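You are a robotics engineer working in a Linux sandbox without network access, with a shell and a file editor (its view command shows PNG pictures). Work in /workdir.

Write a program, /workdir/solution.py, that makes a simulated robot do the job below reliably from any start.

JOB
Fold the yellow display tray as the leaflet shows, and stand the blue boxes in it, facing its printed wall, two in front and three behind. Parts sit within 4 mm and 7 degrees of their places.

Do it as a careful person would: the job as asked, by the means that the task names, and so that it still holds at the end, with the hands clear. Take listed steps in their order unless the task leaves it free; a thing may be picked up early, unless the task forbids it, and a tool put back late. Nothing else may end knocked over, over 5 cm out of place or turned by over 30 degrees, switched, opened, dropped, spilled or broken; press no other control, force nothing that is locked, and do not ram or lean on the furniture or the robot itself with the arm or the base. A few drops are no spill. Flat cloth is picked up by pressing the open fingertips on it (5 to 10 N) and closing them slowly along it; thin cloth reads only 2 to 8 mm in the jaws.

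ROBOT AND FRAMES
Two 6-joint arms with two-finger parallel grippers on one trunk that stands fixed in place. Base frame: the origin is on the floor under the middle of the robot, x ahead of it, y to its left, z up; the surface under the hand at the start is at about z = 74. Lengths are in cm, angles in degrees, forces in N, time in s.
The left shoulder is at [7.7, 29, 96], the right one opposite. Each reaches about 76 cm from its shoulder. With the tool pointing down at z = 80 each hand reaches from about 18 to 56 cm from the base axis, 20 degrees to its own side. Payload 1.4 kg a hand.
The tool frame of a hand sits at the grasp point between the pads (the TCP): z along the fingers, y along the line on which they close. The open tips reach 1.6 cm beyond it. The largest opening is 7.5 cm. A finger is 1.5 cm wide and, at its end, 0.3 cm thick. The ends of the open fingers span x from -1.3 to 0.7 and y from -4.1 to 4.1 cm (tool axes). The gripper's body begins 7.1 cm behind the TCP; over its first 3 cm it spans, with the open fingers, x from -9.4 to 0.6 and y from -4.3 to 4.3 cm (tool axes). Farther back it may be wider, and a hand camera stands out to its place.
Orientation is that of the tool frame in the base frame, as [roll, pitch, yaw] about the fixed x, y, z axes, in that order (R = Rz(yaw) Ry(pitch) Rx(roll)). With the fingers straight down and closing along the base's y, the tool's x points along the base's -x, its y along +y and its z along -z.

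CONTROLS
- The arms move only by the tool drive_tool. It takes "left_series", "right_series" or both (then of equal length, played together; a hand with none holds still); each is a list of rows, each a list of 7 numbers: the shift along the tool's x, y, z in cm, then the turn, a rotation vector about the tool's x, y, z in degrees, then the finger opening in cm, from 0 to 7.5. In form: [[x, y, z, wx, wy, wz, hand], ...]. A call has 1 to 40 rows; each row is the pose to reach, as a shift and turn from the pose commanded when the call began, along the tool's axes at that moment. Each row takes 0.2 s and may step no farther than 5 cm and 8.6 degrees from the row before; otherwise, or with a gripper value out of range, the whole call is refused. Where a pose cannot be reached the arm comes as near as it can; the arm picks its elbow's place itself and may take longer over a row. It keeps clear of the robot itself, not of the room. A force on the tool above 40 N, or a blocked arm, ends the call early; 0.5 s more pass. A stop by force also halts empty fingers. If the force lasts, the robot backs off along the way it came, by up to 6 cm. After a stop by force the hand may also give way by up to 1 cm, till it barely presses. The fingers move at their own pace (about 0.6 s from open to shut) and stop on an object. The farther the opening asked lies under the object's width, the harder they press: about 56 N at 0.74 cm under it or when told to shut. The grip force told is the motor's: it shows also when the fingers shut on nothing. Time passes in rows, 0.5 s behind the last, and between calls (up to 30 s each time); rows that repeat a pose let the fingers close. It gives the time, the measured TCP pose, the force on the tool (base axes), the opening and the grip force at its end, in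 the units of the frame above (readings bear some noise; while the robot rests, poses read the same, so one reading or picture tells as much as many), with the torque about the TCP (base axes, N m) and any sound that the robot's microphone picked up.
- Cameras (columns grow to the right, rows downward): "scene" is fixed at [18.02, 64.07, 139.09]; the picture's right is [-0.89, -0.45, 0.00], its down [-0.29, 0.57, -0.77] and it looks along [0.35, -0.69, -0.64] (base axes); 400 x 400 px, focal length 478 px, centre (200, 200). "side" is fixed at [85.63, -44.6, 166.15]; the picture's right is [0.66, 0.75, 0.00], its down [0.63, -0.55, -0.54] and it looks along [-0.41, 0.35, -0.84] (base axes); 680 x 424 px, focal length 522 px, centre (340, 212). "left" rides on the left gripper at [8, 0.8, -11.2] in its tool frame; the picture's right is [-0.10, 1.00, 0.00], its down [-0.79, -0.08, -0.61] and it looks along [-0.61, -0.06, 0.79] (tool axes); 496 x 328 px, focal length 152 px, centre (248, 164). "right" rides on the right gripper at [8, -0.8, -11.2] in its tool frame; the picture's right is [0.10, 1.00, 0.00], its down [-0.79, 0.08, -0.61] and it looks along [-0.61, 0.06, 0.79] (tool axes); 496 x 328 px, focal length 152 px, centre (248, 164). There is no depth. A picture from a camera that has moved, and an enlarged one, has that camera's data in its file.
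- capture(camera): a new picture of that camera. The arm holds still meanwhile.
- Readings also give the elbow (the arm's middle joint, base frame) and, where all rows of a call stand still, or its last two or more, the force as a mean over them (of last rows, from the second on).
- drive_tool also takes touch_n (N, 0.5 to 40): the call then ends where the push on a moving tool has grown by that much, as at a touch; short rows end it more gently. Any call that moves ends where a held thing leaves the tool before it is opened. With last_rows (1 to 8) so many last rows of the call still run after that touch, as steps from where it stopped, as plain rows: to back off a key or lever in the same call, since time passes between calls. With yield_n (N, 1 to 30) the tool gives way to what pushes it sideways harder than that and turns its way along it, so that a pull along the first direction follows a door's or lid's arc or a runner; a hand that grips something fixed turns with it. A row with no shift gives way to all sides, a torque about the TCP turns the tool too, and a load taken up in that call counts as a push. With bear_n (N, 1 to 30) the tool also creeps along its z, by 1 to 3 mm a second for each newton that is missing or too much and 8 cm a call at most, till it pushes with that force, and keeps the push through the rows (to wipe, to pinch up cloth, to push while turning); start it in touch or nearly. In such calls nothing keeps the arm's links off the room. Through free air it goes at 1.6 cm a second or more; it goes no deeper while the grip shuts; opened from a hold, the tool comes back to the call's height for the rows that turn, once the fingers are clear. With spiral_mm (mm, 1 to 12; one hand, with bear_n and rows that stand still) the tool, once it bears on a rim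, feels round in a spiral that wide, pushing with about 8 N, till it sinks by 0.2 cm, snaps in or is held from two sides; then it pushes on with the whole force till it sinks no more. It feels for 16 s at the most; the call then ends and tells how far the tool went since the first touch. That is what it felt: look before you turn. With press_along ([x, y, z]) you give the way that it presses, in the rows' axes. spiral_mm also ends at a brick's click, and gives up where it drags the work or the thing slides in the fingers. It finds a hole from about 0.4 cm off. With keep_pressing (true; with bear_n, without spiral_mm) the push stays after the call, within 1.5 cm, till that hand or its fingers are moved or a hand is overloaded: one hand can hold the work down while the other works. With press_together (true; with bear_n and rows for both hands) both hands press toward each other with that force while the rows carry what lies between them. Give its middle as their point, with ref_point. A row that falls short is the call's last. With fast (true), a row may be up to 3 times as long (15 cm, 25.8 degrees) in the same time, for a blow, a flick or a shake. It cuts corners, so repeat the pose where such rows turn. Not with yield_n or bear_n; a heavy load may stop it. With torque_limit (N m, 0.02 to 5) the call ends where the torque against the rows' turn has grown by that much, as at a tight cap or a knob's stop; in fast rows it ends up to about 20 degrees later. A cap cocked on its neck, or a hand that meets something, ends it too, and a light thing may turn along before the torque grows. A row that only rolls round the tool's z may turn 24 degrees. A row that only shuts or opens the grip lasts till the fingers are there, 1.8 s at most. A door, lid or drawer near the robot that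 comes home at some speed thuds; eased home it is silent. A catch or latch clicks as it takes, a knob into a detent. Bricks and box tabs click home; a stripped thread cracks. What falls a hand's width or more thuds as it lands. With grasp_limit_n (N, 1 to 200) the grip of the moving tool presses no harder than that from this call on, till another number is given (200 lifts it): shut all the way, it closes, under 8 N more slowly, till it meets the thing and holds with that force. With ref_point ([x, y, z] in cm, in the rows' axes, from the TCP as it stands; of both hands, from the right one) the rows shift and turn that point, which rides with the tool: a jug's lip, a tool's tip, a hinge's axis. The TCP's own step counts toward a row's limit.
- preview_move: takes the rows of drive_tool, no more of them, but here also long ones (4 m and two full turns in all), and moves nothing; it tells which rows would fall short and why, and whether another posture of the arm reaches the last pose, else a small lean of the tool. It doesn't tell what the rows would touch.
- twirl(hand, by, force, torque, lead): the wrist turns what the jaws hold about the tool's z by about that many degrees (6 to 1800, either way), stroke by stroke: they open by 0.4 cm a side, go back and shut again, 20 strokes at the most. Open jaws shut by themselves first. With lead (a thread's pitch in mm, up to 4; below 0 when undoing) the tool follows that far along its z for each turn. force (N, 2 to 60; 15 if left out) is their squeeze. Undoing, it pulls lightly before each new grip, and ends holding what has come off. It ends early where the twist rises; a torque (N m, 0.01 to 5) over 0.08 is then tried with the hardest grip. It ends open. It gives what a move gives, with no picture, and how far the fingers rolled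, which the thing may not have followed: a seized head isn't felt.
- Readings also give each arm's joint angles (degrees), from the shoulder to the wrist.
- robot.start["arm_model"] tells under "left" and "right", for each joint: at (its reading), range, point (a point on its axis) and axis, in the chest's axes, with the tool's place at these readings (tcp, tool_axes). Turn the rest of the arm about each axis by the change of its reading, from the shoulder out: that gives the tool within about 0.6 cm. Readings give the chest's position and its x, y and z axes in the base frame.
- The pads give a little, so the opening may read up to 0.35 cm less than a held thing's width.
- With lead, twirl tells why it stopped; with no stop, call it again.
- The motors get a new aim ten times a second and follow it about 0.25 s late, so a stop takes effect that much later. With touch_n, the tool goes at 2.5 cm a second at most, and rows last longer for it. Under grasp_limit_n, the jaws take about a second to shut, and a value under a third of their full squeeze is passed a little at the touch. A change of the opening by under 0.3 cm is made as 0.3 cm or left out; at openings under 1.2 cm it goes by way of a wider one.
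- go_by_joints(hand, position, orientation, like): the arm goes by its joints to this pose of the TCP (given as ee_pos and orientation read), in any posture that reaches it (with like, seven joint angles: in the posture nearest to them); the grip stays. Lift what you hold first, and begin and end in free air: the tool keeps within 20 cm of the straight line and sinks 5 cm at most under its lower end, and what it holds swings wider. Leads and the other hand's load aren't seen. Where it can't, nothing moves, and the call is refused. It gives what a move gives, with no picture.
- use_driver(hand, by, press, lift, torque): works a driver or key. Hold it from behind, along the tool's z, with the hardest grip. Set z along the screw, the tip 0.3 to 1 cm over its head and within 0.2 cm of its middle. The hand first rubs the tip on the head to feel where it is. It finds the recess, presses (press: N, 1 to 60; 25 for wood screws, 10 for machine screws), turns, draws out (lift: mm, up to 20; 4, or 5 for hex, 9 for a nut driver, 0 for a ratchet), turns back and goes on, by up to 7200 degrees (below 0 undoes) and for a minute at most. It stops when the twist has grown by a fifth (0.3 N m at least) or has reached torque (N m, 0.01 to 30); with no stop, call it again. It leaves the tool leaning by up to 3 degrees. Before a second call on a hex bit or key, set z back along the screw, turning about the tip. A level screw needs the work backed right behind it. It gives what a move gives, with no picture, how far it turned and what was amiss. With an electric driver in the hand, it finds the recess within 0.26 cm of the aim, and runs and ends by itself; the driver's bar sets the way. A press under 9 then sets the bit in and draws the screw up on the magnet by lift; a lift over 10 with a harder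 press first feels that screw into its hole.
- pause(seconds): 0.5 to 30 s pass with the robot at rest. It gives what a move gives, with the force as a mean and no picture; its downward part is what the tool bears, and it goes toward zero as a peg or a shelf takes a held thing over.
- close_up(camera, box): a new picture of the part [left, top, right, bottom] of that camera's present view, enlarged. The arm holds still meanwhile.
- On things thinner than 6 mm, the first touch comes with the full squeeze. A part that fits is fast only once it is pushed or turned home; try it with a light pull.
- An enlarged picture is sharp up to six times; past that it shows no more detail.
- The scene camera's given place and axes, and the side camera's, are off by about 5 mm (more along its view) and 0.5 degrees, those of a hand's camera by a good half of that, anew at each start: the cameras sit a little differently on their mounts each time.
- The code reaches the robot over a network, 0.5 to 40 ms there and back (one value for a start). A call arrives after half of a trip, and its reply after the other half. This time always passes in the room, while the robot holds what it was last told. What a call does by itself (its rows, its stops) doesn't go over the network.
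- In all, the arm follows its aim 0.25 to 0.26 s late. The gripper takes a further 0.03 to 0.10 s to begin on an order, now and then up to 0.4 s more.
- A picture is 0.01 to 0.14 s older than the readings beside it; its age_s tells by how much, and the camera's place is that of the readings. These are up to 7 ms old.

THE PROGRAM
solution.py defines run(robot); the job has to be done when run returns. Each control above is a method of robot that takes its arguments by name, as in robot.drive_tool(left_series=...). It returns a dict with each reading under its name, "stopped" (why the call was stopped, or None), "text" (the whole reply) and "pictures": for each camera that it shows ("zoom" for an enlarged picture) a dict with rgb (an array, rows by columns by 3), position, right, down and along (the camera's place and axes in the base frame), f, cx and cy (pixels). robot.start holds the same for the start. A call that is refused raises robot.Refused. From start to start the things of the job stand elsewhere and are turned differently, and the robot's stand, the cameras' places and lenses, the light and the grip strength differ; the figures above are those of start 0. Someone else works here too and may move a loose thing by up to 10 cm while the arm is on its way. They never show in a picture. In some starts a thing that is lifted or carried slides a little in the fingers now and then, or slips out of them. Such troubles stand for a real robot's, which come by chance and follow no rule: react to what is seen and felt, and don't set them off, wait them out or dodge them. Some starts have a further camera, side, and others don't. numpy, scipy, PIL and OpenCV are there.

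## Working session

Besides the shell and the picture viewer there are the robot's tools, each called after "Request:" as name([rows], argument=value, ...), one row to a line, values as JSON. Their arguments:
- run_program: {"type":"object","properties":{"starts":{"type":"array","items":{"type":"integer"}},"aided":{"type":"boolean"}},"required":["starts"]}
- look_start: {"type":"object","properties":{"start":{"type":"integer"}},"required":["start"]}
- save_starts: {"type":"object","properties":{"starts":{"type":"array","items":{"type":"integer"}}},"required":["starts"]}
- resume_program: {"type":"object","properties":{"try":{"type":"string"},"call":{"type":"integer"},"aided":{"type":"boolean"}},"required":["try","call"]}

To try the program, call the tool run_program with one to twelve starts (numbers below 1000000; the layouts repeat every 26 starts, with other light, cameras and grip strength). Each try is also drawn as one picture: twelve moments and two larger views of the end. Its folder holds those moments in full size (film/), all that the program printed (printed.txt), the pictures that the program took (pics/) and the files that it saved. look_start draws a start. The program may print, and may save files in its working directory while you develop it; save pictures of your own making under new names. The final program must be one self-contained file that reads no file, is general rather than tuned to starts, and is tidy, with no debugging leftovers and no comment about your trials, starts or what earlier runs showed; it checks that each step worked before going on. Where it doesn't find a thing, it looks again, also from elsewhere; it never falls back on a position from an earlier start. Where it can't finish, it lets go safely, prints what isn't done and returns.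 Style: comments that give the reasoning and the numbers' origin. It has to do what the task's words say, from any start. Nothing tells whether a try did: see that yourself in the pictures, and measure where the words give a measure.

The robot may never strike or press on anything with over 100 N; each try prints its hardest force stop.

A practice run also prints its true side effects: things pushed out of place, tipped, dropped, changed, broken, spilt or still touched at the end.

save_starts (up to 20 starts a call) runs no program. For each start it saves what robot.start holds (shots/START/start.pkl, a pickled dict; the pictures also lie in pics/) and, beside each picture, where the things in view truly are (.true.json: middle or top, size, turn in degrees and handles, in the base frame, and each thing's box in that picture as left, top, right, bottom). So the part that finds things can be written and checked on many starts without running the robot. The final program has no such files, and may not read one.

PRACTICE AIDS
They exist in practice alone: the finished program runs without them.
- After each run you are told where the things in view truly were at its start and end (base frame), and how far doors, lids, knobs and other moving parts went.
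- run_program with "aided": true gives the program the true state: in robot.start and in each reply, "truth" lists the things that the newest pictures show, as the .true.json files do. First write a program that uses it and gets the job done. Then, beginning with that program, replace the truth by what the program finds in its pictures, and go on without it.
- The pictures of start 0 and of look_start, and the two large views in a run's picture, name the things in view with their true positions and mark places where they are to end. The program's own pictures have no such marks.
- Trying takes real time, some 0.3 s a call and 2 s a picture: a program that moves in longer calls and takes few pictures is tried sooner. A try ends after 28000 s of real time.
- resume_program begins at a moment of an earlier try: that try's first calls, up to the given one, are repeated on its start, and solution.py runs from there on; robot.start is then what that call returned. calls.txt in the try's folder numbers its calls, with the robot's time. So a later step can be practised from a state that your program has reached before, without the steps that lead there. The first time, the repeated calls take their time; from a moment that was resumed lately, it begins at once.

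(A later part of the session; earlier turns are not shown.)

View /workdir/pics/s118.png

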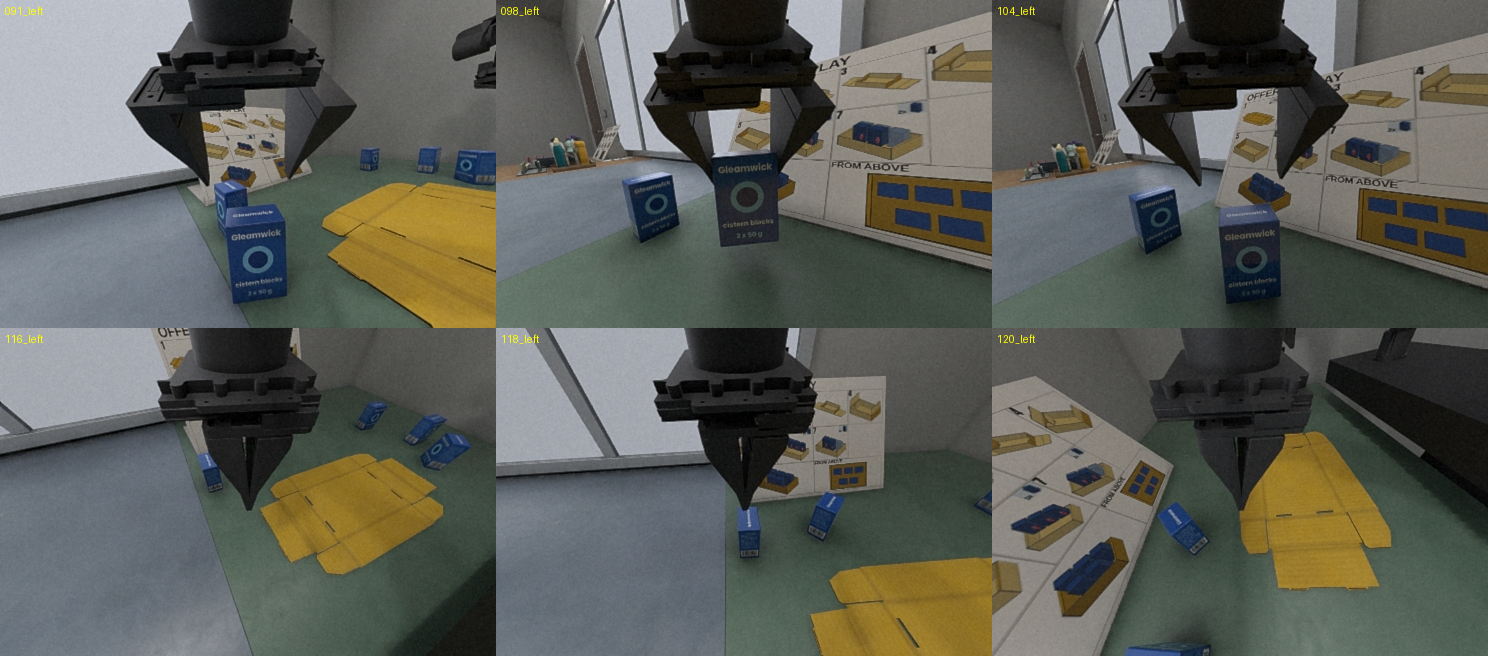

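Request:
run_program(starts=[128,129,130,131,132,133,134,135,136,137,138,139])

```text
start 128: the program ran to its end; ended at 1136 s after 588 calls; force stops 0; side effects: none; picture: runs/102_start128/film.png
truly, at the start (base frame, cm): yellow display tray middle [50.0, 5.5, 74.1], turned -81.0 degrees; cistern block box middle [39.8, 34.2, 78.1], turned -75.0 degrees; cistern block box middle [55.5, 33.5, 78.1], turned -105.0 degrees; cistern block box middle [39.6, -26.0, 78.1], turned -64.0 degrees; cistern block box middle [47.3, -30.7, 78.1], turned -170.0 degrees; cistern block box middle [63.6, -22.6, 78.1], turned -85.0 degrees; yellow display tray left front ear middle [38.4, 17.9, 74.1], turned to 0.0 degrees (shut 90.0, open 0.0); yellow display tray front wall middle [40.5, 4.0, 74.1], turned to 0.0 degrees (shut 90.0, open 0.0); yellow display tray left outer wall middle [47.7, 19.4, 74.1], turned to 0.0 degrees (shut 90.0, open 0.0); yellow display tray left wall top middle [47.3, 22.3, 74.1], turned to 0.0 degrees (shut 90.0, open 0.0); yellow display tray left inner wall middle [46.8, 25.2, 74.1], turned to 0.0 degrees (shut 90.0, open 0.0); yellow display tray left back ear middle [57.0, 20.9, 74.1], turned to 0.0 degrees (shut 90.0, open 0.0); yellow display tray right front ear middle [42.9, -9.9, 74.1], turned to 0.0 degrees (shut 90.0, open 0.0); yellow display tray back wall middle [59.4, 7.1, 74.1], turned to 0.0 degrees (shut 90.0, open 0.0); yellow display tray right outer wall middle [52.2, -8.3, 74.1], turned to 0.0 degrees (shut 90.0, open 0.0); yellow display tray right wall top middle [52.7, -11.2, 74.1], turned to 0.0 degrees (shut 90.0, open 0.0)
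truly, at the end (base frame, cm): yellow display tray middle [37.8, -1.2, 74.1], turned -90.0 degrees; cistern block box middle [40.7, -1.2, 78.4], turned -89.0 degrees; cistern block box middle [40.8, 5.3, 78.4], turned -89.0 degrees; cistern block box middle [34.6, 2.0, 78.4], turned -90.0 degrees; cistern block box middle [34.8, -4.6, 78.4], turned -90.0 degrees; cistern block box middle [40.9, -7.9, 78.4], turned -89.0 degrees; yellow display tray right wall top middle [37.9, -12.2, 79.5], turned to 89.4 degrees (shut 90.0, open 0.0); yellow display tray right front ear middle [34.1, -12.3, 76.7], turned to 89.6 degrees (shut 90.0, open 0.0); yellow display tray right outer wall middle [37.9, -12.6, 76.8], turned to 89.5 degrees (shut 90.0, open 0.0); yellow display tray right inner wall middle [37.9, -11.9, 76.9], turned to 89.9 degrees (shut 90.0, open 0.0); yellow display tray left wall top middle [37.7, 9.8, 79.5], turned to 88.2 degrees (shut 90.0, open 0.0); yellow display tray left front ear middle [33.9, 9.8, 76.7], turned to 89.6 degrees (shut 90.0, open 0.0); yellow display tray right back ear middle [41.8, -12.2, 76.7], turned to 89.6 degrees (shut 90.0, open 0.0); yellow display tray left outer wall middle [37.7, 10.1, 76.8], turned to 89.5 degrees (shut 90.0, open 0.0); yellow display tray left inner wall middle [37.7, 9.4, 76.9], turned to 91.0 degrees (shut 90.0, open 0.0); yellow display tray left back ear middle [41.6, 9.8, 76.7], turned to 89.6 degrees (shut 90.0, open 0.0)
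truly, parts that move: yellow display tray left front ear turns from 90 (shut) to 0 (open) degrees: 0 at the start, -77 to 161.7 on the way, 89.6 at the end; yellow display tray front wall turns from 90 (shut) to 0 (open) degrees: 0 at the start, 0 to 160.7 on the way, 89.4 at the end; yellow display tray left outer wall turns from 90 (shut) to 0 (open) degrees: 0 at the start, -0.1 to 90.5 on the way, 89.5 at the end; yellow display tray left wall top turns from 90 (shut) to 0 (open) degrees: 0 at the start, -0.2 to 92.8 on the way, 88.2 at the end; yellow display tray left inner wall turns from 90 (shut) to 0 (open) degrees: 0 at the start, 0 to 107.9 on the way, 91 at the end; yellow display tray left back ear turns from 90 (shut) to 0 (open) degrees: 0 at the start, -73.3 to 159.2 on the way, 89.6 at the end; yellow display tray right front ear turns from 90 (shut) to 0 (open) degrees: 0 at the start, -77 to 162.2 on the way, 89.6 at the end; yellow display tray back wall turns from 90 (shut) to 0 (open) degrees: 0 at the start, 0 to 160.3 on the way, 89.4 at the end
standing the boxes in the tray: stopped in row 7 (right hand): the held thing left the tool; the commanded pose is now the measured one; looking again
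Done: the tray is locked and the five boxes stand in their places.

start 129: the program ran to its end; ended at 1200 s after 627 calls; force stops 2, the hardest at 40 N; side effects: none; picture: runs/102_start129/film.png
truly, at the start (base frame, cm): yellow display tray middle [49.5, 5.0, 74.1], turned -74.0 degrees; cistern block box middle [47.6, 34.9, 78.1], turned -59.0 degrees; cistern block box middle [56.0, 33.3, 78.1], turned -102.0 degrees; cistern block box middle [37.1, -20.7, 78.1], turned -108.0 degrees; cistern block box middle [46.7, -29.1, 78.1], turned 116.0 degrees; cistern block box middle [63.7, -26.6, 78.1], turned -56.0 degrees; yellow display tray left inner wall middle [44.0, 24.2, 74.1], turned to 0.0 degrees (shut 90.0, open 0.0); yellow display tray left wall top middle [44.8, 21.4, 74.1], turned to 0.0 degrees (shut 90.0, open 0.0); yellow display tray left front ear middle [36.5, 16.0, 74.1], turned to 0.0 degrees (shut 90.0, open 0.0); yellow display tray right front ear middle [44.3, -11.1, 74.1], turned to 0.0 degrees (shut 90.0, open 0.0); yellow display tray left outer wall middle [45.6, 18.5, 74.1], turned to 0.0 degrees (shut 90.0, open 0.0)
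truly, at the end (base frame, cm): yellow display tray middle [38.3, -1.2, 74.1], turned -89.0 degrees; cistern block box middle [41.4, -1.0, 78.4], turned -88.0 degrees; cistern block box middle [41.1, 5.3, 78.4], turned -89.0 degrees; cistern block box middle [35.3, -4.6, 78.4], turned -89.0 degrees; cistern block box middle [35.1, 1.9, 78.4], turned -89.0 degrees; cistern block box middle [41.3, -7.7, 78.4], turned -88.0 degrees; yellow display tray right wall top middle [38.5, -12.2, 79.5], turned to 88.5 degrees (shut 90.0, open 0.0); yellow display tray right front ear middle [34.7, -12.3, 76.7], turned to 89.6 degrees (shut 90.0, open 0.0); yellow display tray right outer wall middle [38.5, -12.5, 76.8], turned to 89.5 degrees (shut 90.0, open 0.0); yellow display tray right inner wall middle [38.5, -11.8, 76.9], turned to 90.7 degrees (shut 90.0, open 0.0); yellow display tray left wall top middle [38.0, 9.9, 79.5], turned to 88.7 degrees (shut 90.0, open 0.0); yellow display tray right back ear middle [42.4, -12.1, 76.7], turned to 89.6 degrees (shut 90.0, open 0.0); yellow display tray left front ear middle [34.2, 9.8, 76.7], turned to 89.6 degrees (shut 90.0, open 0.0); yellow display tray left outer wall middle [38.0, 10.2, 76.8], turned to 89.5 degrees (shut 90.0, open 0.0); yellow display tray left inner wall middle [38.0, 9.5, 76.9], turned to 90.5 degrees (shut 90.0, open 0.0); yellow display tray left back ear middle [41.9, 9.9, 76.7], turned to 89.6 degrees (shut 90.0, open 0.0)
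truly, parts that move: yellow display tray left inner wall turns from 90 (shut) to 0 (open) degrees: 0 at the start, 0 to 107.7 on the way, 90.5 at the end; yellow display tray left wall top turns from 90 (shut) to 0 (open) degrees: 0 at the start, -0.1 to 92.2 on the way, 88.7 at the end; yellow display tray left front ear turns from 90 (shut) to 0 (open) degrees: 0 at the start, -76.9 to 161.8 on the way, 89.6 at the end; yellow display tray right front ear turns from 90 (shut) to 0 (open) degrees: 0 at the start, -76.9 to 161.6 on the way, 89.6 at the end; yellow display tray left outer wall turns from 90 (shut) to 0 (open) degrees: 0 at the start, -0.1 to 90.5 on the way, 89.5 at the end; yellow display tray left back ear turns from 90 (shut) to 0 (open) degrees: 0 at the start, -40.9 to 157.7 on the way, 89.6 at the end; yellow display tray right inner wall turns from 90 (shut) to 0 (open) degrees: 0 at the start, 0 to 111 on the way, 90.7 at the end; yellow display tray right wall top turns from 90 (shut) to 0 (open) degrees: 0 at the start, 0 to 95.9 on the way, 88.5 at the end
raising a long wall: stopped in row 7 (left hand): the force on the tool passed its limit at 40 N (the readings are from after the stop); the commanded pose is now the measured one; looking again
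Done: the tray is locked and the five boxes stand in their places.

start 130: the program ran to its end; ended at 1073 s after 566 calls; force stops 0; side effects: none; picture: runs/102_start130/film.png
truly, at the start (base frame, cm): yellow display tray middle [50.9, -3.4, 74.1], turned -59.0 degrees; cistern block box middle [43.1, 26.6, 78.1], turned -28.0 degrees; cistern block box middle [53.5, 29.0, 78.1], turned -102.0 degrees; cistern block box middle [38.4, -32.9, 78.1], turned -128.0 degrees; cistern block box middle [46.3, -30.3, 78.1], turned -74.0 degrees; cistern block box middle [68.0, -26.2, 78.1], turned 79.0 degrees; yellow display tray left front ear middle [35.6, 3.7, 74.1], turned to 0.0 degrees (shut 90.0, open 0.0); yellow display tray left inner wall middle [40.6, 13.6, 74.1], turned to 0.0 degrees (shut 90.0, open 0.0); yellow display tray left wall top middle [42.1, 11.1, 74.1], turned to 0.0 degrees (shut 90.0, open 0.0); yellow display tray left outer wall middle [43.7, 8.6, 74.1], turned to 0.0 degrees (shut 90.0, open 0.0); yellow display tray front wall middle [42.8, -8.4, 74.1], turned to 0.0 degrees (shut 90.0, open 0.0); yellow display tray right front ear middle [50.2, -20.3, 74.1], turned to 0.0 degrees (shut 90.0, open 0.0); yellow display tray left back ear middle [51.7, 13.5, 74.1], turned to 0.0 degrees (shut 90.0, open 0.0); yellow display tray right outer wall middle [58.2, -15.4, 74.1], turned to 0.0 degrees (shut 90.0, open 0.0); yellow display tray right wall top middle [59.7, -17.9, 74.1], turned to 0.0 degrees (shut 90.0, open 0.0); yellow display tray right inner wall middle [61.3, -20.4, 74.1], turned to 0.0 degrees (shut 90.0, open 0.0)
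truly, at the end (base frame, cm): yellow display tray middle [37.8, -2.1, 74.1], turned -93.0 degrees; cistern block box middle [40.8, -2.3, 78.4], turned -93.0 degrees; cistern block box middle [41.2, 4.2, 78.4], turned -93.0 degrees; cistern block box middle [34.4, -5.2, 78.4], turned -93.0 degrees; cistern block box middle [40.3, -9.0, 78.4], turned -94.0 degrees; cistern block box middle [34.8, 1.3, 78.4], turned -93.0 degrees; yellow display tray right wall top middle [37.2, -13.1, 79.5], turned to 88.9 degrees (shut 90.0, open 0.0); yellow display tray right front ear middle [33.3, -12.9, 76.7], turned to 89.6 degrees (shut 90.0, open 0.0); yellow display tray right outer wall middle [37.2, -13.4, 76.8], turned to 89.5 degrees (shut 90.0, open 0.0); yellow display tray right inner wall middle [37.2, -12.7, 76.9], turned to 90.3 degrees (shut 90.0, open 0.0); yellow display tray right back ear middle [41.0, -13.3, 76.7], turned to 89.6 degrees (shut 90.0, open 0.0); yellow display tray left wall top middle [38.4, 8.9, 79.5], turned to 89.1 degrees (shut 90.0, open 0.0); yellow display tray left front ear middle [34.5, 9.1, 76.7], turned to 89.6 degrees (shut 90.0, open 0.0); yellow display tray left outer wall middle [38.4, 9.3, 76.8], turned to 89.5 degrees (shut 90.0, open 0.0); yellow display tray left inner wall middle [38.3, 8.6, 76.9], turned to 90.1 degrees (shut 90.0, open 0.0); yellow display tray left back ear middle [42.2, 8.7, 76.7], turned to 89.6 degrees (shut 90.0, open 0.0)
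truly, parts that move: yellow display tray left front ear turns from 90 (shut) to 0 (open) degrees: 0 at the start, -77.1 to 161.1 on the way, 89.6 at the end; yellow display tray left inner wall turns from 90 (shut) to 0 (open) degrees: 0 at the start, 0 to 107.3 on the way, 90.1 at the end; yellow display tray left wall top turns from 90 (shut) to 0 (open) degrees: 0 at the start, -0.1 to 98.3 on the way, 89.1 at the end; yellow display tray left outer wall turns from 90 (shut) to 0 (open) degrees: 0 at the start, 0 to 90.5 on the way, 89.5 at the end; yellow display tray front wall turns from 90 (shut) to 0 (open) degrees: 0 at the start, 0 to 160.7 on the way, 89.4 at the end; yellow display tray right front ear turns from 90 (shut) to 0 (open) degrees: 0 at the start, -77.1 to 162.2 on the way, 89.6 at the end; yellow display tray left back ear turns from 90 (shut) to 0 (open) degrees: 0 at the start, -70.6 to 157.5 on the way, 89.6 at the end; yellow display tray right outer wall turns from 90 (shut) to 0 (open) degrees: 0 at the start, -0.1 to 90.6 on the way, 89.5 at the end
Done: the tray is locked and the five boxes stand in their places.

start 131: the program ran to its end; ended at 1183 s after 633 calls; force stops 0; side effects: none; picture: runs/102_start131/film.png
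truly, at the start (base frame, cm): yellow display tray middle [47.0, 3.7, 74.1], turned -101.0 degrees; cistern block box middle [37.1, 22.8, 78.1], turned 41.0 degrees; cistern block box middle [50.3, 31.1, 78.1], turned -17.0 degrees; cistern block box middle [39.3, -25.6, 78.1], turned -124.0 degrees; cistern block box middle [47.9, -28.9, 78.1], turned -101.0 degrees; cistern block box middle [60.4, -25.0, 78.1], turned 83.0 degrees; yellow display tray right front ear middle [35.0, -8.2, 74.1], turned to 0.0 degrees (shut 90.0, open 0.0); yellow display tray right outer wall middle [44.2, -10.0, 74.1], turned to 0.0 degrees (shut 90.0, open 0.0); yellow display tray right wall top middle [43.6, -12.9, 74.1], turned to 0.0 degrees (shut 90.0, open 0.0); yellow display tray right inner wall middle [43.0, -15.8, 74.1], turned to 0.0 degrees (shut 90.0, open 0.0); yellow display tray front wall middle [37.6, 5.6, 74.1], turned to 0.0 degrees (shut 90.0, open 0.0); yellow display tray left front ear middle [40.6, 19.4, 74.1], turned to 0.0 degrees (shut 90.0, open 0.0); yellow display tray right back ear middle [53.4, -11.9, 74.1], turned to 0.0 degrees (shut 90.0, open 0.0); yellow display tray back wall middle [56.4, 1.8, 74.1], turned to 0.0 degrees (shut 90.0, open 0.0); yellow display tray left outer wall middle [49.8, 17.4, 74.1], turned to 0.0 degrees (shut 90.0, open 0.0); yellow display tray left wall top middle [50.4, 20.4, 74.1], turned to 0.0 degrees (shut 90.0, open 0.0)
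truly, at the end (base frame, cm): yellow display tray middle [36.7, -1.5, 74.1], turned -98.0 degrees; cistern block box middle [40.5, 4.7, 78.4], turned -98.0 degrees; cistern block box middle [38.9, -8.4, 78.4], turned -98.0 degrees; cistern block box middle [33.1, -4.3, 78.4], turned -98.0 degrees; cistern block box middle [34.1, 2.5, 78.4], turned -98.0 degrees; cistern block box middle [39.8, -2.0, 78.4], turned -98.0 degrees; yellow display tray right wall top middle [35.1, -12.4, 79.5], turned to 88.9 degrees (shut 90.0, open 0.0); yellow display tray right outer wall middle [35.1, -12.7, 76.8], turned to 89.5 degrees (shut 90.0, open 0.0); yellow display tray right front ear middle [31.3, -11.8, 76.7], turned to 89.6 degrees (shut 90.0, open 0.0); yellow display tray right inner wall middle [35.2, -12.0, 76.9], turned to 90.3 degrees (shut 90.0, open 0.0); yellow display tray right back ear middle [38.9, -12.9, 76.7], turned to 89.6 degrees (shut 90.0, open 0.0); yellow display tray left wall top middle [38.3, 9.5, 79.5], turned to 89.3 degrees (shut 90.0, open 0.0); yellow display tray left front ear middle [34.5, 10.0, 76.7], turned to 89.6 degrees (shut 90.0, open 0.0); yellow display tray left outer wall middle [38.3, 9.8, 76.8], turned to 89.5 degrees (shut 90.0, open 0.0); yellow display tray left inner wall middle [38.2, 9.1, 76.9], turned to 90.0 degrees (shut 90.0, open 0.0); yellow display tray left back ear middle [42.1, 8.9, 76.7], turned to 89.6 degrees (shut 90.0, open 0.0)
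truly, parts that move: yellow display tray right front ear turns from 90 (shut) to 0 (open) degrees: 0 at the start, -77 to 162.2 on the way, 89.6 at the end; yellow display tray right outer wall turns from 90 (shut) to 0 (open) degrees: 0 at the start, 0 to 90.8 on the way, 89.5 at the end; yellow display tray right wall top turns from 90 (shut) to 0 (open) degrees: 0 at the start, 0 to 89 on the way, 88.9 at the end; yellow display tray right inner wall turns from 90 (shut) to 0 (open) degrees: 0 at the start, -0.1 to 108.4 on the way, 90.3 at the end; yellow display tray front wall turns from 90 (shut) to 0 (open) degrees: 0 at the start, 0 to 160.7 on the way, 89.4 at the end; yellow display tray left front ear turns from 90 (shut) to 0 (open) degrees: 0 at the start, -77 to 162.1 on the way, 89.6 at the end; yellow display tray right back ear turns from 90 (shut) to 0 (open) degrees: 0 at the start, -37.4 to 157.1 on the way, 89.6 at the end; yellow display tray back wall turns from 90 (shut) to 0 (open) degrees: 0 at the start, 0 to 149.7 on the way, 89.4 at the end
standing the boxes in the tray: stopped in row 3 (right hand): the held thing left the tool; the commanded pose is now the measured one; looking again
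Done: the tray is locked and the five boxes stand in their places.

start 132: the program ran to its end; ended at 944 s after 502 calls; force stops 2, the hardest at 40 N; side effects: none; picture: runs/102_start132/film.png
truly, at the start (base frame, cm): yellow display tray middle [47.4, 6.4, 74.1], turned -108.0 degrees; cistern block box middle [36.1, 28.5, 78.1], turned -69.0 degrees; cistern block box middle [52.4, 39.1, 78.1], turned -106.0 degrees; cistern block box middle [41.1, -24.3, 78.1], turned 109.0 degrees; cistern block box middle [50.0, -22.3, 78.1], turned 97.0 degrees; cistern block box middle [67.0, -24.0, 78.1], turned -60.0 degrees; yellow display tray right front ear middle [34.0, -4.0, 74.1], turned to 0.0 degrees (shut 90.0, open 0.0); yellow display tray right inner wall middle [41.1, -12.6, 74.1], turned to 0.0 degrees (shut 90.0, open 0.0); yellow display tray right wall top middle [42.0, -9.8, 74.1], turned to 0.0 degrees (shut 90.0, open 0.0); yellow display tray right outer wall middle [43.0, -6.9, 74.1], turned to 0.0 degrees (shut 90.0, open 0.0); yellow display tray left front ear middle [42.8, 22.7, 74.1], turned to 0.0 degrees (shut 90.0, open 0.0); yellow display tray right back ear middle [51.9, -10.0, 74.1], turned to 0.0 degrees (shut 90.0, open 0.0); yellow display tray front wall middle [38.3, 9.4, 74.1], turned to 0.0 degrees (shut 90.0, open 0.0); yellow display tray left outer wall middle [51.8, 19.6, 74.1], turned to 0.0 degrees (shut 90.0, open 0.0); yellow display tray left wall top middle [52.7, 22.5, 74.1], turned to 0.0 degrees (shut 90.0, open 0.0); yellow display tray left inner wall middle [53.6, 25.3, 74.1], turned to 0.0 degrees (shut 90.0, open 0.0)
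truly, at the end (base frame, cm): yellow display tray middle [37.3, -0.4, 74.1], turned -98.0 degrees; cistern block box middle [40.2, -0.7, 78.4], turned -98.0 degrees; cistern block box middle [41.0, 5.9, 78.4], turned -97.0 degrees; cistern block box middle [39.3, -7.4, 78.4], turned -98.0 degrees; cistern block box middle [33.8, -3.4, 78.4], turned -97.0 degrees; cistern block box middle [34.6, 3.2, 78.4], turned -97.0 degrees; yellow display tray right wall top middle [35.8, -11.3, 79.5], turned to 88.7 degrees (shut 90.0, open 0.0); yellow display tray right outer wall middle [35.8, -11.6, 76.8], turned to 89.5 degrees (shut 90.0, open 0.0); yellow display tray left wall top middle [38.7, 10.6, 79.5], turned to 89.0 degrees (shut 90.0, open 0.0); yellow display tray right front ear middle [32.0, -10.8, 76.7], turned to 89.6 degrees (shut 90.0, open 0.0); yellow display tray right inner wall middle [35.9, -10.9, 76.9], turned to 90.5 degrees (shut 90.0, open 0.0); yellow display tray left front ear middle [34.9, 11.1, 76.7], turned to 89.6 degrees (shut 90.0, open 0.0); yellow display tray left outer wall middle [38.8, 10.9, 76.8], turned to 89.5 degrees (shut 90.0, open 0.0); yellow display tray left inner wall middle [38.7, 10.2, 76.9], turned to 90.2 degrees (shut 90.0, open 0.0); yellow display tray left back ear middle [42.5, 10.1, 76.7], turned to 89.6 degrees (shut 90.0, open 0.0); yellow display tray front wall middle [30.4, 0.5, 76.8], turned to 89.4 degrees (shut 90.0, open 0.0)
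truly, parts that move: yellow display tray right front ear turns from 90 (shut) to 0 (open) degrees: 0 at the start, -74.9 to 162.4 on the way, 89.6 at the end; yellow display tray right inner wall turns from 90 (shut) to 0 (open) degrees: 0 at the start, 0 to 111.2 on the way, 90.5 at the end; yellow display tray right wall top turns from 90 (shut) to 0 (open) degrees: 0 at the start, -0.1 to 97 on the way, 88.7 at the end; yellow display tray right outer wall turns from 90 (shut) to 0 (open) degrees: 0 at the start, -0.1 to 90.6 on the way, 89.5 at the end; yellow display tray left front ear turns from 90 (shut) to 0 (open) degrees: 0 at the start, -74.9 to 161.6 on the way, 89.6 at the end; yellow display tray right back ear turns from 90 (shut) to 0 (open) degrees: 0 at the start, -54.6 to 154.3 on the way, 89.6 at the end; yellow display tray front wall turns from 90 (shut) to 0 (open) degrees: 0 at the start, 0 to 160.1 on the way, 89.4 at the end; yellow display tray left outer wall turns from 90 (shut) to 0 (open) degrees: 0 at the start, -0.1 to 90.6 on the way, 89.5 at the end
Done: the tray is locked and the five boxes stand in their places.

start 133: the program ran to its end; ended at 1054 s after 546 calls; force stops 1, the hardest at 40 N; side effects: none; picture: runs/102_start133/film.png
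truly, at the start (base frame, cm): yellow display tray middle [51.3, 6.9, 74.1], turned -95.0 degrees; cistern block box middle [45.1, 34.7, 78.1], turned -70.0 degrees; cistern block box middle [64.8, 29.9, 78.1], turned -99.0 degrees; cistern block box middle [31.7, -21.2, 78.1], turned -93.0 degrees; cistern block box middle [40.1, -23.6, 78.1], turned -92.0 degrees; cistern block box middle [55.9, -25.4, 78.1], turned -69.0 degrees; yellow display tray right front ear middle [40.6, -6.3, 74.1], turned to 0.0 degrees (shut 90.0, open 0.0); yellow display tray front wall middle [41.8, 7.7, 74.1], turned to 0.0 degrees (shut 90.0, open 0.0); yellow display tray right wall top middle [49.8, -10.1, 74.1], turned to 0.0 degrees (shut 90.0, open 0.0); yellow display tray right outer wall middle [50.0, -7.1, 74.1], turned to 0.0 degrees (shut 90.0, open 0.0); yellow display tray right inner wall middle [49.5, -13.0, 74.1], turned to 0.0 degrees (shut 90.0, open 0.0); yellow display tray left front ear middle [43.1, 21.7, 74.1], turned to 0.0 degrees (shut 90.0, open 0.0); yellow display tray right back ear middle [59.4, -8.0, 74.1], turned to 0.0 degrees (shut 90.0, open 0.0); yellow display tray left inner wall middle [53.1, 26.7, 74.1], turned to 0.0 degrees (shut 90.0, open 0.0); yellow display tray back wall middle [60.8, 6.0, 74.1], turned to 0.0 degrees (shut 90.0, open 0.0); yellow display tray left wall top middle [52.8, 23.8, 74.1], turned to 0.0 degrees (shut 90.0, open 0.0)
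truly, at the end (base frame, cm): yellow display tray middle [36.6, -1.1, 74.1], turned -99.0 degrees; cistern block box middle [39.5, -1.5, 78.4], turned -99.0 degrees; cistern block box middle [40.7, 4.9, 78.4], turned -99.0 degrees; cistern block box middle [34.1, 2.5, 78.4], turned -99.0 degrees; cistern block box middle [32.9, -4.0, 78.4], turned -99.0 degrees; cistern block box middle [38.5, -8.1, 78.4], turned -98.0 degrees; yellow display tray right wall top middle [34.9, -12.1, 79.5], turned to 89.1 degrees (shut 90.0, open 0.0); yellow display tray right outer wall middle [34.9, -12.4, 76.8], turned to 89.5 degrees (shut 90.0, open 0.0); yellow display tray right front ear middle [31.1, -11.5, 76.7], turned to 89.6 degrees (shut 90.0, open 0.0); yellow display tray right inner wall middle [35.0, -11.7, 76.9], turned to 90.1 degrees (shut 90.0, open 0.0); yellow display tray right back ear middle [38.8, -12.6, 76.7], turned to 89.6 degrees (shut 90.0, open 0.0); yellow display tray left wall top middle [38.2, 9.8, 79.5], turned to 88.9 degrees (shut 90.0, open 0.0); yellow display tray left front ear middle [34.4, 10.3, 76.7], turned to 89.6 degrees (shut 90.0, open 0.0); yellow display tray left outer wall middle [38.3, 10.1, 76.8], turned to 89.5 degrees (shut 90.0, open 0.0); yellow display tray left inner wall middle [38.2, 9.4, 76.9], turned to 90.3 degrees (shut 90.0, open 0.0); yellow display tray left back ear middle [42.0, 9.2, 76.7], turned to 89.6 degrees (shut 90.0, open 0.0)
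truly, parts that move: yellow display tray right front ear turns from 90 (shut) to 0 (open) degrees: 0 at the start, -77.3 to 162.3 on the way, 89.6 at the end; yellow display tray front wall turns from 90 (shut) to 0 (open) degrees: 0 at the start, 0 to 160.8 on the way, 89.4 at the end; yellow display tray right wall top turns from 90 (shut) to 0 (open) degrees: 0 at the start, -0.1 to 91.4 on the way, 89.1 at the end; yellow display tray right outer wall turns from 90 (shut) to 0 (open) degrees: 0 at the start, -0.1 to 90.6 on the way, 89.5 at the end; yellow display tray right inner wall turns from 90 (shut) to 0 (open) degrees: 0 at the start, 0 to 111.1 on the way, 90.1 at the end; yellow display tray left front ear turns from 90 (shut) to 0 (open) degrees: 0 at the start, -77.3 to 162.3 on the way, 89.6 at the end; yellow display tray right back ear turns from 90 (shut) to 0 (open) degrees: 0 at the start, -69.4 to 157.2 on the way, 89.6 at the end; yellow display tray left inner wall turns from 90 (shut) to 0 (open) degrees: 0 at the start, 0 to 109.6 on the way, 90.3 at the end
Done: the tray is locked and the five boxes stand in their places.

start 134: the program ran to its end; ended at 1183 s after 627 calls; force stops 1, the hardest at 40 N; side effects: none; picture: runs/102_start134/film.png
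truly, at the start (base frame, cm): yellow display tray middle [50.0, 5.4, 74.1], turned -74.0 degrees; cistern block box middle [34.2, 26.5, 78.1], turned -78.0 degrees; cistern block box middle [49.7, 34.3, 78.1], turned -71.0 degrees; cistern block box middle [33.3, -25.1, 78.1], turned -75.0 degrees; cistern block box middle [42.5, -31.6, 78.1], turned -117.0 degrees; cistern block box middle [69.7, -22.1, 78.1], turned -88.0 degrees; yellow display tray left front ear middle [37.0, 16.2, 74.1], turned to 0.0 degrees (shut 90.0, open 0.0); yellow display tray front wall middle [40.9, 2.7, 74.1], turned to 0.0 degrees (shut 90.0, open 0.0); yellow display tray left outer wall middle [46.1, 18.8, 74.1], turned to 0.0 degrees (shut 90.0, open 0.0); yellow display tray left wall top middle [45.2, 21.7, 74.1], turned to 0.0 degrees (shut 90.0, open 0.0); yellow display tray left inner wall middle [44.4, 24.5, 74.1], turned to 0.0 degrees (shut 90.0, open 0.0); yellow display tray left back ear middle [55.1, 21.6, 74.1], turned to 0.0 degrees (shut 90.0, open 0.0); yellow display tray right front ear middle [45.0, -10.8, 74.1], turned to 0.0 degrees (shut 90.0, open 0.0); yellow display tray back wall middle [59.2, 8.1, 74.1], turned to 0.0 degrees (shut 90.0, open 0.0); yellow display tray right outer wall middle [54.0, -8.0, 74.1], turned to 0.0 degrees (shut 90.0, open 0.0); yellow display tray right wall top middle [54.9, -10.9, 74.1], turned to 0.0 degrees (shut 90.0, open 0.0)
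truly, at the end (base frame, cm): yellow display tray middle [35.9, -0.9, 74.1], turned -97.0 degrees; cistern block box middle [39.0, -1.4, 78.4], turned -97.0 degrees; cistern block box middle [38.0, -7.9, 78.4], turned -98.0 degrees; cistern block box middle [33.3, 2.6, 78.4], turned -96.0 degrees; cistern block box middle [32.4, -3.7, 78.4], turned -97.0 degrees; cistern block box middle [39.8, 5.4, 78.4], turned -98.0 degrees; yellow display tray right wall top middle [34.5, -11.8, 79.5], turned to 88.2 degrees (shut 90.0, open 0.0); yellow display tray right outer wall middle [34.5, -12.2, 76.8], turned to 89.5 degrees (shut 90.0, open 0.0); yellow display tray right front ear middle [30.7, -11.3, 76.7], turned to 89.6 degrees (shut 90.0, open 0.0); yellow display tray left wall top middle [37.3, 10.0, 79.5], turned to 88.7 degrees (shut 90.0, open 0.0); yellow display tray right inner wall middle [34.6, -11.4, 76.9], turned to 91.0 degrees (shut 90.0, open 0.0); yellow display tray right back ear middle [38.3, -12.3, 76.7], turned to 89.6 degrees (shut 90.0, open 0.0); yellow display tray left front ear middle [33.5, 10.5, 76.7], turned to 89.6 degrees (shut 90.0, open 0.0); yellow display tray left outer wall middle [37.4, 10.4, 76.8], turned to 89.5 degrees (shut 90.0, open 0.0); yellow display tray left inner wall middle [37.3, 9.7, 76.9], turned to 90.5 degrees (shut 90.0, open 0.0); yellow display tray left back ear middle [41.2, 9.5, 76.7], turned to 89.6 degrees (shut 90.0, open 0.0)
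truly, parts that move: yellow display tray left front ear turns from 90 (shut) to 0 (open) degrees: 0 at the start, -77.6 to 161.9 on the way, 89.6 at the end; yellow display tray front wall turns from 90 (shut) to 0 (open) degrees: 0 at the start, 0 to 160.9 on the way, 89.4 at the end; yellow display tray left outer wall turns from 90 (shut) to 0 (open) degrees: 0 at the start, -0.1 to 90.6 on the way, 89.5 at the end; yellow display tray left wall top turns from 90 (shut) to 0 (open) degrees: 0 at the start, -0.1 to 93.2 on the way, 88.7 at the end; yellow display tray left inner wall turns from 90 (shut) to 0 (open) degrees: 0 at the start, 0 to 111.1 on the way, 90.5 at the end; yellow display tray left back ear turns from 90 (shut) to 0 (open) degrees: 0 at the start, -61.3 to 157.5 on the way, 89.6 at the end; yellow display tray right front ear turns from 90 (shut) to 0 (open) degrees: 0 at the start, -77.6 to 162.4 on the way, 89.6 at the end; yellow display tray back wall turns from 90 (shut) to 0 (open) degrees: 0 at the start, 0 to 156.9 on the way, 89.4 at the end
raising a long wall: the robot fell short of a pose; looking again
Done: the tray is locked and the five boxes stand in their places.

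start 135: the program ran to its end; ended at 1133 s after 612 calls; force stops 1, the hardest at 40 N; side effects: none; picture: runs/102_start135/film.png
truly, at the start (base frame, cm): yellow display tray middle [53.3, 1.2, 74.1], turned -78.0 degrees; cistern block box middle [48.8, 29.8, 78.1], turned -86.0 degrees; cistern block box middle [69.8, 24.5, 78.1], turned -118.0 degrees; cistern block box middle [41.1, -28.1, 78.1], turned 73.0 degrees; cistern block box middle [51.2, -31.7, 78.1], turned -114.0 degrees; cistern block box middle [66.8, -24.2, 78.1], turned -122.0 degrees; yellow display tray right front ear middle [46.9, -14.5, 74.1], turned to 0.0 degrees (shut 90.0, open 0.0); yellow display tray front wall middle [43.9, -0.8, 74.1], turned to 0.0 degrees (shut 90.0, open 0.0); yellow display tray right outer wall middle [56.1, -12.5, 74.1], turned to 0.0 degrees (shut 90.0, open 0.0); yellow display tray right wall top middle [56.7, -15.4, 74.1], turned to 0.0 degrees (shut 90.0, open 0.0); yellow display tray right inner wall middle [57.3, -18.3, 74.1], turned to 0.0 degrees (shut 90.0, open 0.0); yellow display tray left front ear middle [41.2, 13.0, 74.1], turned to 0.0 degrees (shut 90.0, open 0.0); yellow display tray right back ear middle [65.4, -10.7, 74.1], turned to 0.0 degrees (shut 90.0, open 0.0); yellow display tray back wall middle [62.6, 3.1, 74.1], turned to 0.0 degrees (shut 90.0, open 0.0); yellow display tray left outer wall middle [50.4, 14.9, 74.1], turned to 0.0 degrees (shut 90.0, open 0.0); yellow display tray left inner wall middle [49.2, 20.7, 74.1], turned to 0.0 degrees (shut 90.0, open 0.0)
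truly, at the end (base frame, cm): yellow display tray middle [36.9, -1.6, 74.1], turned -95.0 degrees; cistern block box middle [39.9, -2.0, 78.4], turned -94.0 degrees; cistern block box middle [40.3, 4.8, 78.4], turned -95.0 degrees; cistern block box middle [34.1, 2.0, 78.4], turned -94.0 degrees; cistern block box middle [39.4, -8.7, 78.4], turned -95.0 degrees; cistern block box middle [33.6, -4.6, 78.4], turned -94.0 degrees; yellow display tray right wall top middle [36.0, -12.6, 79.5], turned to 88.9 degrees (shut 90.0, open 0.0); yellow display tray right outer wall middle [36.0, -12.9, 76.8], turned to 89.5 degrees (shut 90.0, open 0.0); yellow display tray right front ear middle [32.2, -12.2, 76.7], turned to 89.6 degrees (shut 90.0, open 0.0); yellow display tray right inner wall middle [36.0, -12.2, 76.9], turned to 90.3 degrees (shut 90.0, open 0.0); yellow display tray right back ear middle [39.9, -12.9, 76.7], turned to 89.6 degrees (shut 90.0, open 0.0); yellow display tray left wall top middle [37.8, 9.4, 79.5], turned to 89.5 degrees (shut 90.0, open 0.0); yellow display tray left front ear middle [33.9, 9.7, 76.7], turned to 89.6 degrees (shut 90.0, open 0.0); yellow display tray left outer wall middle [37.8, 9.7, 76.8], turned to 89.5 degrees (shut 90.0, open 0.0); yellow display tray left inner wall middle [37.7, 9.0, 76.8], turned to 89.7 degrees (shut 90.0, open 0.0); yellow display tray left back ear middle [41.6, 9.1, 76.7], turned to 89.6 degrees (shut 90.0, open 0.0)
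truly, parts that move: yellow display tray right front ear turns from 90 (shut) to 0 (open) degrees: 0 at the start, -77 to 161.9 on the way, 89.6 at the end; yellow display tray front wall turns from 90 (shut) to 0 (open) degrees: 0 at the start, 0 to 160.7 on the way, 89.4 at the end; yellow display tray right outer wall turns from 90 (shut) to 0 (open) degrees: 0 at the start, -0.1 to 90.5 on the way, 89.5 at the end; yellow display tray right wall top turns from 90 (shut) to 0 (open) degrees: 0 at the start, -0.3 to 95.8 on the way, 88.9 at the end; yellow display tray right inner wall turns from 90 (shut) to 0 (open) degrees: 0 at the start, 0 to 111.1 on the way, 90.3 at the end; yellow display tray left front ear turns from 90 (shut) to 0 (open) degrees: 0 at the start, -77 to 161.6 on the way, 89.6 at the end; yellow display tray right back ear turns from 90 (shut) to 0 (open) degrees: 0 at the start, -72.4 to 155.8 on the way, 89.6 at the end; yellow display tray back wall turns from 90 (shut) to 0 (open) degrees: 0 at the start, 0 to 159.2 on the way, 89.4 at the end
Done: the tray is locked and the five boxes stand in their places.

start 136: the program ran to its end; ended at 1113 s after 581 calls; force stops 1, the hardest at 40 N; side effects: none; picture: runs/102_start136/film.png
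truly, at the start (base frame, cm): yellow display tray middle [52.0, -7.4, 74.1], turned -105.0 degrees; cistern block box middle [44.0, 20.8, 78.1], turned -111.0 degrees; cistern block box middle [53.2, 25.6, 78.1], turned -13.0 degrees; cistern block box middle [33.6, -32.7, 78.1], turned -56.0 degrees; cistern block box middle [46.0, -36.8, 78.1], turned -70.0 degrees; cistern block box middle [67.5, -28.4, 78.1], turned -135.0 degrees; yellow display tray front wall middle [42.8, -4.9, 74.1], turned to 0.0 degrees (shut 90.0, open 0.0); yellow display tray left front ear middle [46.6, 8.6, 74.1], turned to 0.0 degrees (shut 90.0, open 0.0); yellow display tray right front ear middle [39.2, -18.5, 74.1], turned to 0.0 degrees (shut 90.0, open 0.0); yellow display tray left outer wall middle [55.7, 6.1, 74.1], turned to 0.0 degrees (shut 90.0, open 0.0); yellow display tray left wall top middle [56.5, 9.0, 74.1], turned to 0.0 degrees (shut 90.0, open 0.0); yellow display tray left inner wall middle [57.3, 11.8, 74.1], turned to 0.0 degrees (shut 90.0, open 0.0); yellow display tray right inner wall middle [46.7, -26.6, 74.1], turned to 0.0 degrees (shut 90.0, open 0.0); yellow display tray right wall top middle [47.5, -23.8, 74.1], turned to 0.0 degrees (shut 90.0, open 0.0); yellow display tray right outer wall middle [48.3, -20.9, 74.1], turned to 0.0 degrees (shut 90.0, open 0.0)
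truly, at the end (base frame, cm): yellow display tray middle [36.7, -0.8, 74.1], turned -96.0 degrees; cistern block box middle [39.5, -1.1, 78.4], turned -96.0 degrees; cistern block box middle [39.0, -7.6, 78.4], turned -96.0 degrees; cistern block box middle [33.3, -3.9, 78.4], turned -96.0 degrees; cistern block box middle [33.9, 2.8, 78.4], turned -95.0 degrees; cistern block box middle [40.2, 5.4, 78.4], turned -96.0 degrees; yellow display tray right wall top middle [35.6, -11.8, 79.5], turned to 89.0 degrees (shut 90.0, open 0.0); yellow display tray right outer wall middle [35.5, -12.1, 76.8], turned to 89.5 degrees (shut 90.0, open 0.0); yellow display tray right front ear middle [31.7, -11.4, 76.7], turned to 89.6 degrees (shut 90.0, open 0.0); yellow display tray right inner wall middle [35.6, -11.4, 76.9], turned to 90.2 degrees (shut 90.0, open 0.0); yellow display tray right back ear middle [39.4, -12.2, 76.7], turned to 89.6 degrees (shut 90.0, open 0.0); yellow display tray left wall top middle [37.8, 10.1, 79.5], turned to 89.2 degrees (shut 90.0, open 0.0); yellow display tray left front ear middle [33.9, 10.5, 76.7], turned to 89.6 degrees (shut 90.0, open 0.0); yellow display tray left outer wall middle [37.8, 10.5, 76.8], turned to 89.5 degrees (shut 90.0, open 0.0); yellow display tray left inner wall middle [37.7, 9.8, 76.9], turned to 90.1 degrees (shut 90.0, open 0.0); yellow display tray left back ear middle [41.6, 9.7, 76.7], turned to 89.6 degrees (shut 90.0, open 0.0)
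truly, parts that move: yellow display tray front wall turns from 90 (shut) to 0 (open) degrees: 0 at the start, 0 to 160.8 on the way, 89.4 at the end; yellow display tray left front ear turns from 90 (shut) to 0 (open) degrees: 0 at the start, -77.1 to 161.5 on the way, 89.6 at the end; yellow display tray right front ear turns from 90 (shut) to 0 (open) degrees: 0 at the start, -77.1 to 162.4 on the way, 89.6 at the end; yellow display tray left outer wall turns from 90 (shut) to 0 (open) degrees: 0 at the start, 0 to 90.6 on the way, 89.5 at the end; yellow display tray left wall top turns from 90 (shut) to 0 (open) degrees: 0 at the start, 0 to 90.3 on the way, 89.2 at the end; yellow display tray left inner wall turns from 90 (shut) to 0 (open) degrees: 0 at the start, 0 to 111.1 on the way, 90.1 at the end; yellow display tray right inner wall turns from 90 (shut) to 0 (open) degrees: 0 at the start, 0 to 111.1 on the way, 90.2 at the end; yellow display tray right wall top turns from 90 (shut) to 0 (open) degrees: 0 at the start, -0.3 to 93.2 on the way, 89 at the end
raising a long wall: stopped in row 12 (left hand): the force on the tool passed its limit at 40 N (the readings are from after the stop); the commanded pose is now the measured one; looking again
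Done: the tray is locked and the five boxes stand in their places.

start 137: the program ran to its end; ended at 1026 s after 545 calls; force stops 0; side effects: none; picture: runs/102_start137/film.png
truly, at the start (base frame, cm): yellow display tray middle [46.9, 9.2, 74.1], turned -114.0 degrees; cistern block box middle [47.4, 39.7, 78.1], turned 128.0 degrees; cistern block box middle [61.7, 35.7, 78.1], turned 43.0 degrees; cistern block box middle [35.0, -18.4, 78.1], turned -114.0 degrees; cistern block box middle [48.5, -21.8, 78.1], turned -74.0 degrees; cistern block box middle [66.5, -24.7, 78.1], turned 67.0 degrees; yellow display tray front wall middle [38.2, 13.1, 74.1], turned to 0.0 degrees (shut 90.0, open 0.0); yellow display tray right front ear middle [32.6, 0.2, 74.1], turned to 0.0 degrees (shut 90.0, open 0.0); yellow display tray left front ear middle [44.0, 25.9, 74.1], turned to 0.0 degrees (shut 90.0, open 0.0); yellow display tray right outer wall middle [41.2, -3.6, 74.1], turned to 0.0 degrees (shut 90.0, open 0.0); yellow display tray left outer wall middle [52.6, 22.0, 74.1], turned to 0.0 degrees (shut 90.0, open 0.0); yellow display tray right wall top middle [40.0, -6.3, 74.1], turned to 0.0 degrees (shut 90.0, open 0.0); yellow display tray left wall top middle [53.8, 24.8, 74.1], turned to 0.0 degrees (shut 90.0, open 0.0); yellow display tray right inner wall middle [38.9, -9.0, 74.1], turned to 0.0 degrees (shut 90.0, open 0.0); yellow display tray left inner wall middle [55.0, 27.5, 74.1], turned to 0.0 degrees (shut 90.0, open 0.0); yellow display tray back wall middle [55.7, 5.4, 74.1], turned to 0.0 degrees (shut 90.0, open 0.0)
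truly, at the end (base frame, cm): yellow display tray middle [36.1, 0.1, 74.1], turned -100.0 degrees; cistern block box middle [40.3, 6.2, 78.4], turned -100.0 degrees; cistern block box middle [33.6, 3.9, 78.4], turned -100.0 degrees; cistern block box middle [37.8, -7.1, 78.4], turned -100.0 degrees; cistern block box middle [39.1, -0.5, 78.4], turned -100.0 degrees; cistern block box middle [32.4, -2.8, 78.4], turned -100.0 degrees; yellow display tray right wall top middle [34.2, -10.8, 79.5], turned to 88.0 degrees (shut 90.0, open 0.0); yellow display tray left wall top middle [38.1, 10.9, 79.5], turned to 88.8 degrees (shut 90.0, open 0.0); yellow display tray left front ear middle [34.3, 11.6, 76.7], turned to 89.6 degrees (shut 90.0, open 0.0); yellow display tray right outer wall middle [34.2, -11.1, 76.8], turned to 89.5 degrees (shut 90.0, open 0.0); yellow display tray right back ear middle [38.0, -11.4, 76.7], turned to 89.6 degrees (shut 90.0, open 0.0); yellow display tray right inner wall middle [34.3, -10.4, 76.9], turned to 91.3 degrees (shut 90.0, open 0.0); yellow display tray right front ear middle [30.5, -10.1, 76.7], turned to 89.6 degrees (shut 90.0, open 0.0); yellow display tray left outer wall middle [38.1, 11.3, 76.8], turned to 89.5 degrees (shut 90.0, open 0.0); yellow display tray left inner wall middle [38.0, 10.6, 76.9], turned to 90.5 degrees (shut 90.0, open 0.0); yellow display tray left back ear middle [41.8, 10.3, 76.7], turned to 89.6 degrees (shut 90.0, open 0.0)
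truly, parts that move: yellow display tray front wall turns from 90 (shut) to 0 (open) degrees: 0 at the start, 0 to 160.6 on the way, 89.4 at the end; yellow display tray right front ear turns from 90 (shut) to 0 (open) degrees: 0 at the start, -76.6 to 162.1 on the way, 89.6 at the end; yellow display tray left front ear turns from 90 (shut) to 0 (open) degrees: 0 at the start, -76.6 to 161.8 on the way, 89.6 at the end; yellow display tray right outer wall turns from 90 (shut) to 0 (open) degrees: 0 at the start, -0.1 to 90.6 on the way, 89.5 at the end; yellow display tray left outer wall turns from 90 (shut) to 0 (open) degrees: 0 at the start, -0.1 to 90.6 on the way, 89.5 at the end; yellow display tray right wall top turns from 90 (shut) to 0 (open) degrees: 0 at the start, -0.1 to 92.4 on the way, 88 at the end; yellow display tray left wall top turns from 90 (shut) to 0 (open) degrees: 0 at the start, -0.1 to 96.2 on the way, 88.8 at the end; yellow display tray right inner wall turns from 90 (shut) to 0 (open) degrees: 0 at the start, 0 to 110.1 on the way, 91.3 at the end
Done: the tray is locked and the five boxes stand in their places.

start 138: the program ran to its end; ended at 1190 s after 613 calls; force stops 0; side effects: none; picture: runs/102_start138/film.png
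truly, at the start (base frame, cm): yellow display tray middle [50.3, -9.2, 74.1], turned -88.0 degrees; cistern block box middle [48.0, 20.7, 78.1], turned -55.0 degrees; cistern block box middle [59.2, 23.4, 78.1], turned -90.0 degrees; cistern block box middle [34.1, -34.1, 78.1], turned -92.0 degrees; cistern block box middle [42.8, -35.9, 78.1], turned 138.0 degrees; cistern block box middle [59.1, -36.8, 78.1], turned -126.0 degrees; yellow display tray right front ear middle [41.4, -23.7, 74.1], turned to 0.0 degrees (shut 90.0, open 0.0); yellow display tray front wall middle [40.7, -9.6, 74.1], turned to 0.0 degrees (shut 90.0, open 0.0); yellow display tray right outer wall middle [50.8, -23.2, 74.1], turned to 0.0 degrees (shut 90.0, open 0.0); yellow display tray right wall top middle [51.0, -26.2, 74.1], turned to 0.0 degrees (shut 90.0, open 0.0); yellow display tray right inner wall middle [51.1, -29.1, 74.1], turned to 0.0 degrees (shut 90.0, open 0.0); yellow display tray right back ear middle [60.3, -22.9, 74.1], turned to 0.0 degrees (shut 90.0, open 0.0); yellow display tray left front ear middle [40.3, 4.5, 74.1], turned to 0.0 degrees (shut 90.0, open 0.0); yellow display tray back wall middle [59.9, -8.9, 74.1], turned to 0.0 degrees (shut 90.0, open 0.0); yellow display tray left outer wall middle [49.8, 4.8, 74.1], turned to 0.0 degrees (shut 90.0, open 0.0); yellow display tray left inner wall middle [49.5, 10.7, 74.1], turned to 0.0 degrees (shut 90.0, open 0.0)
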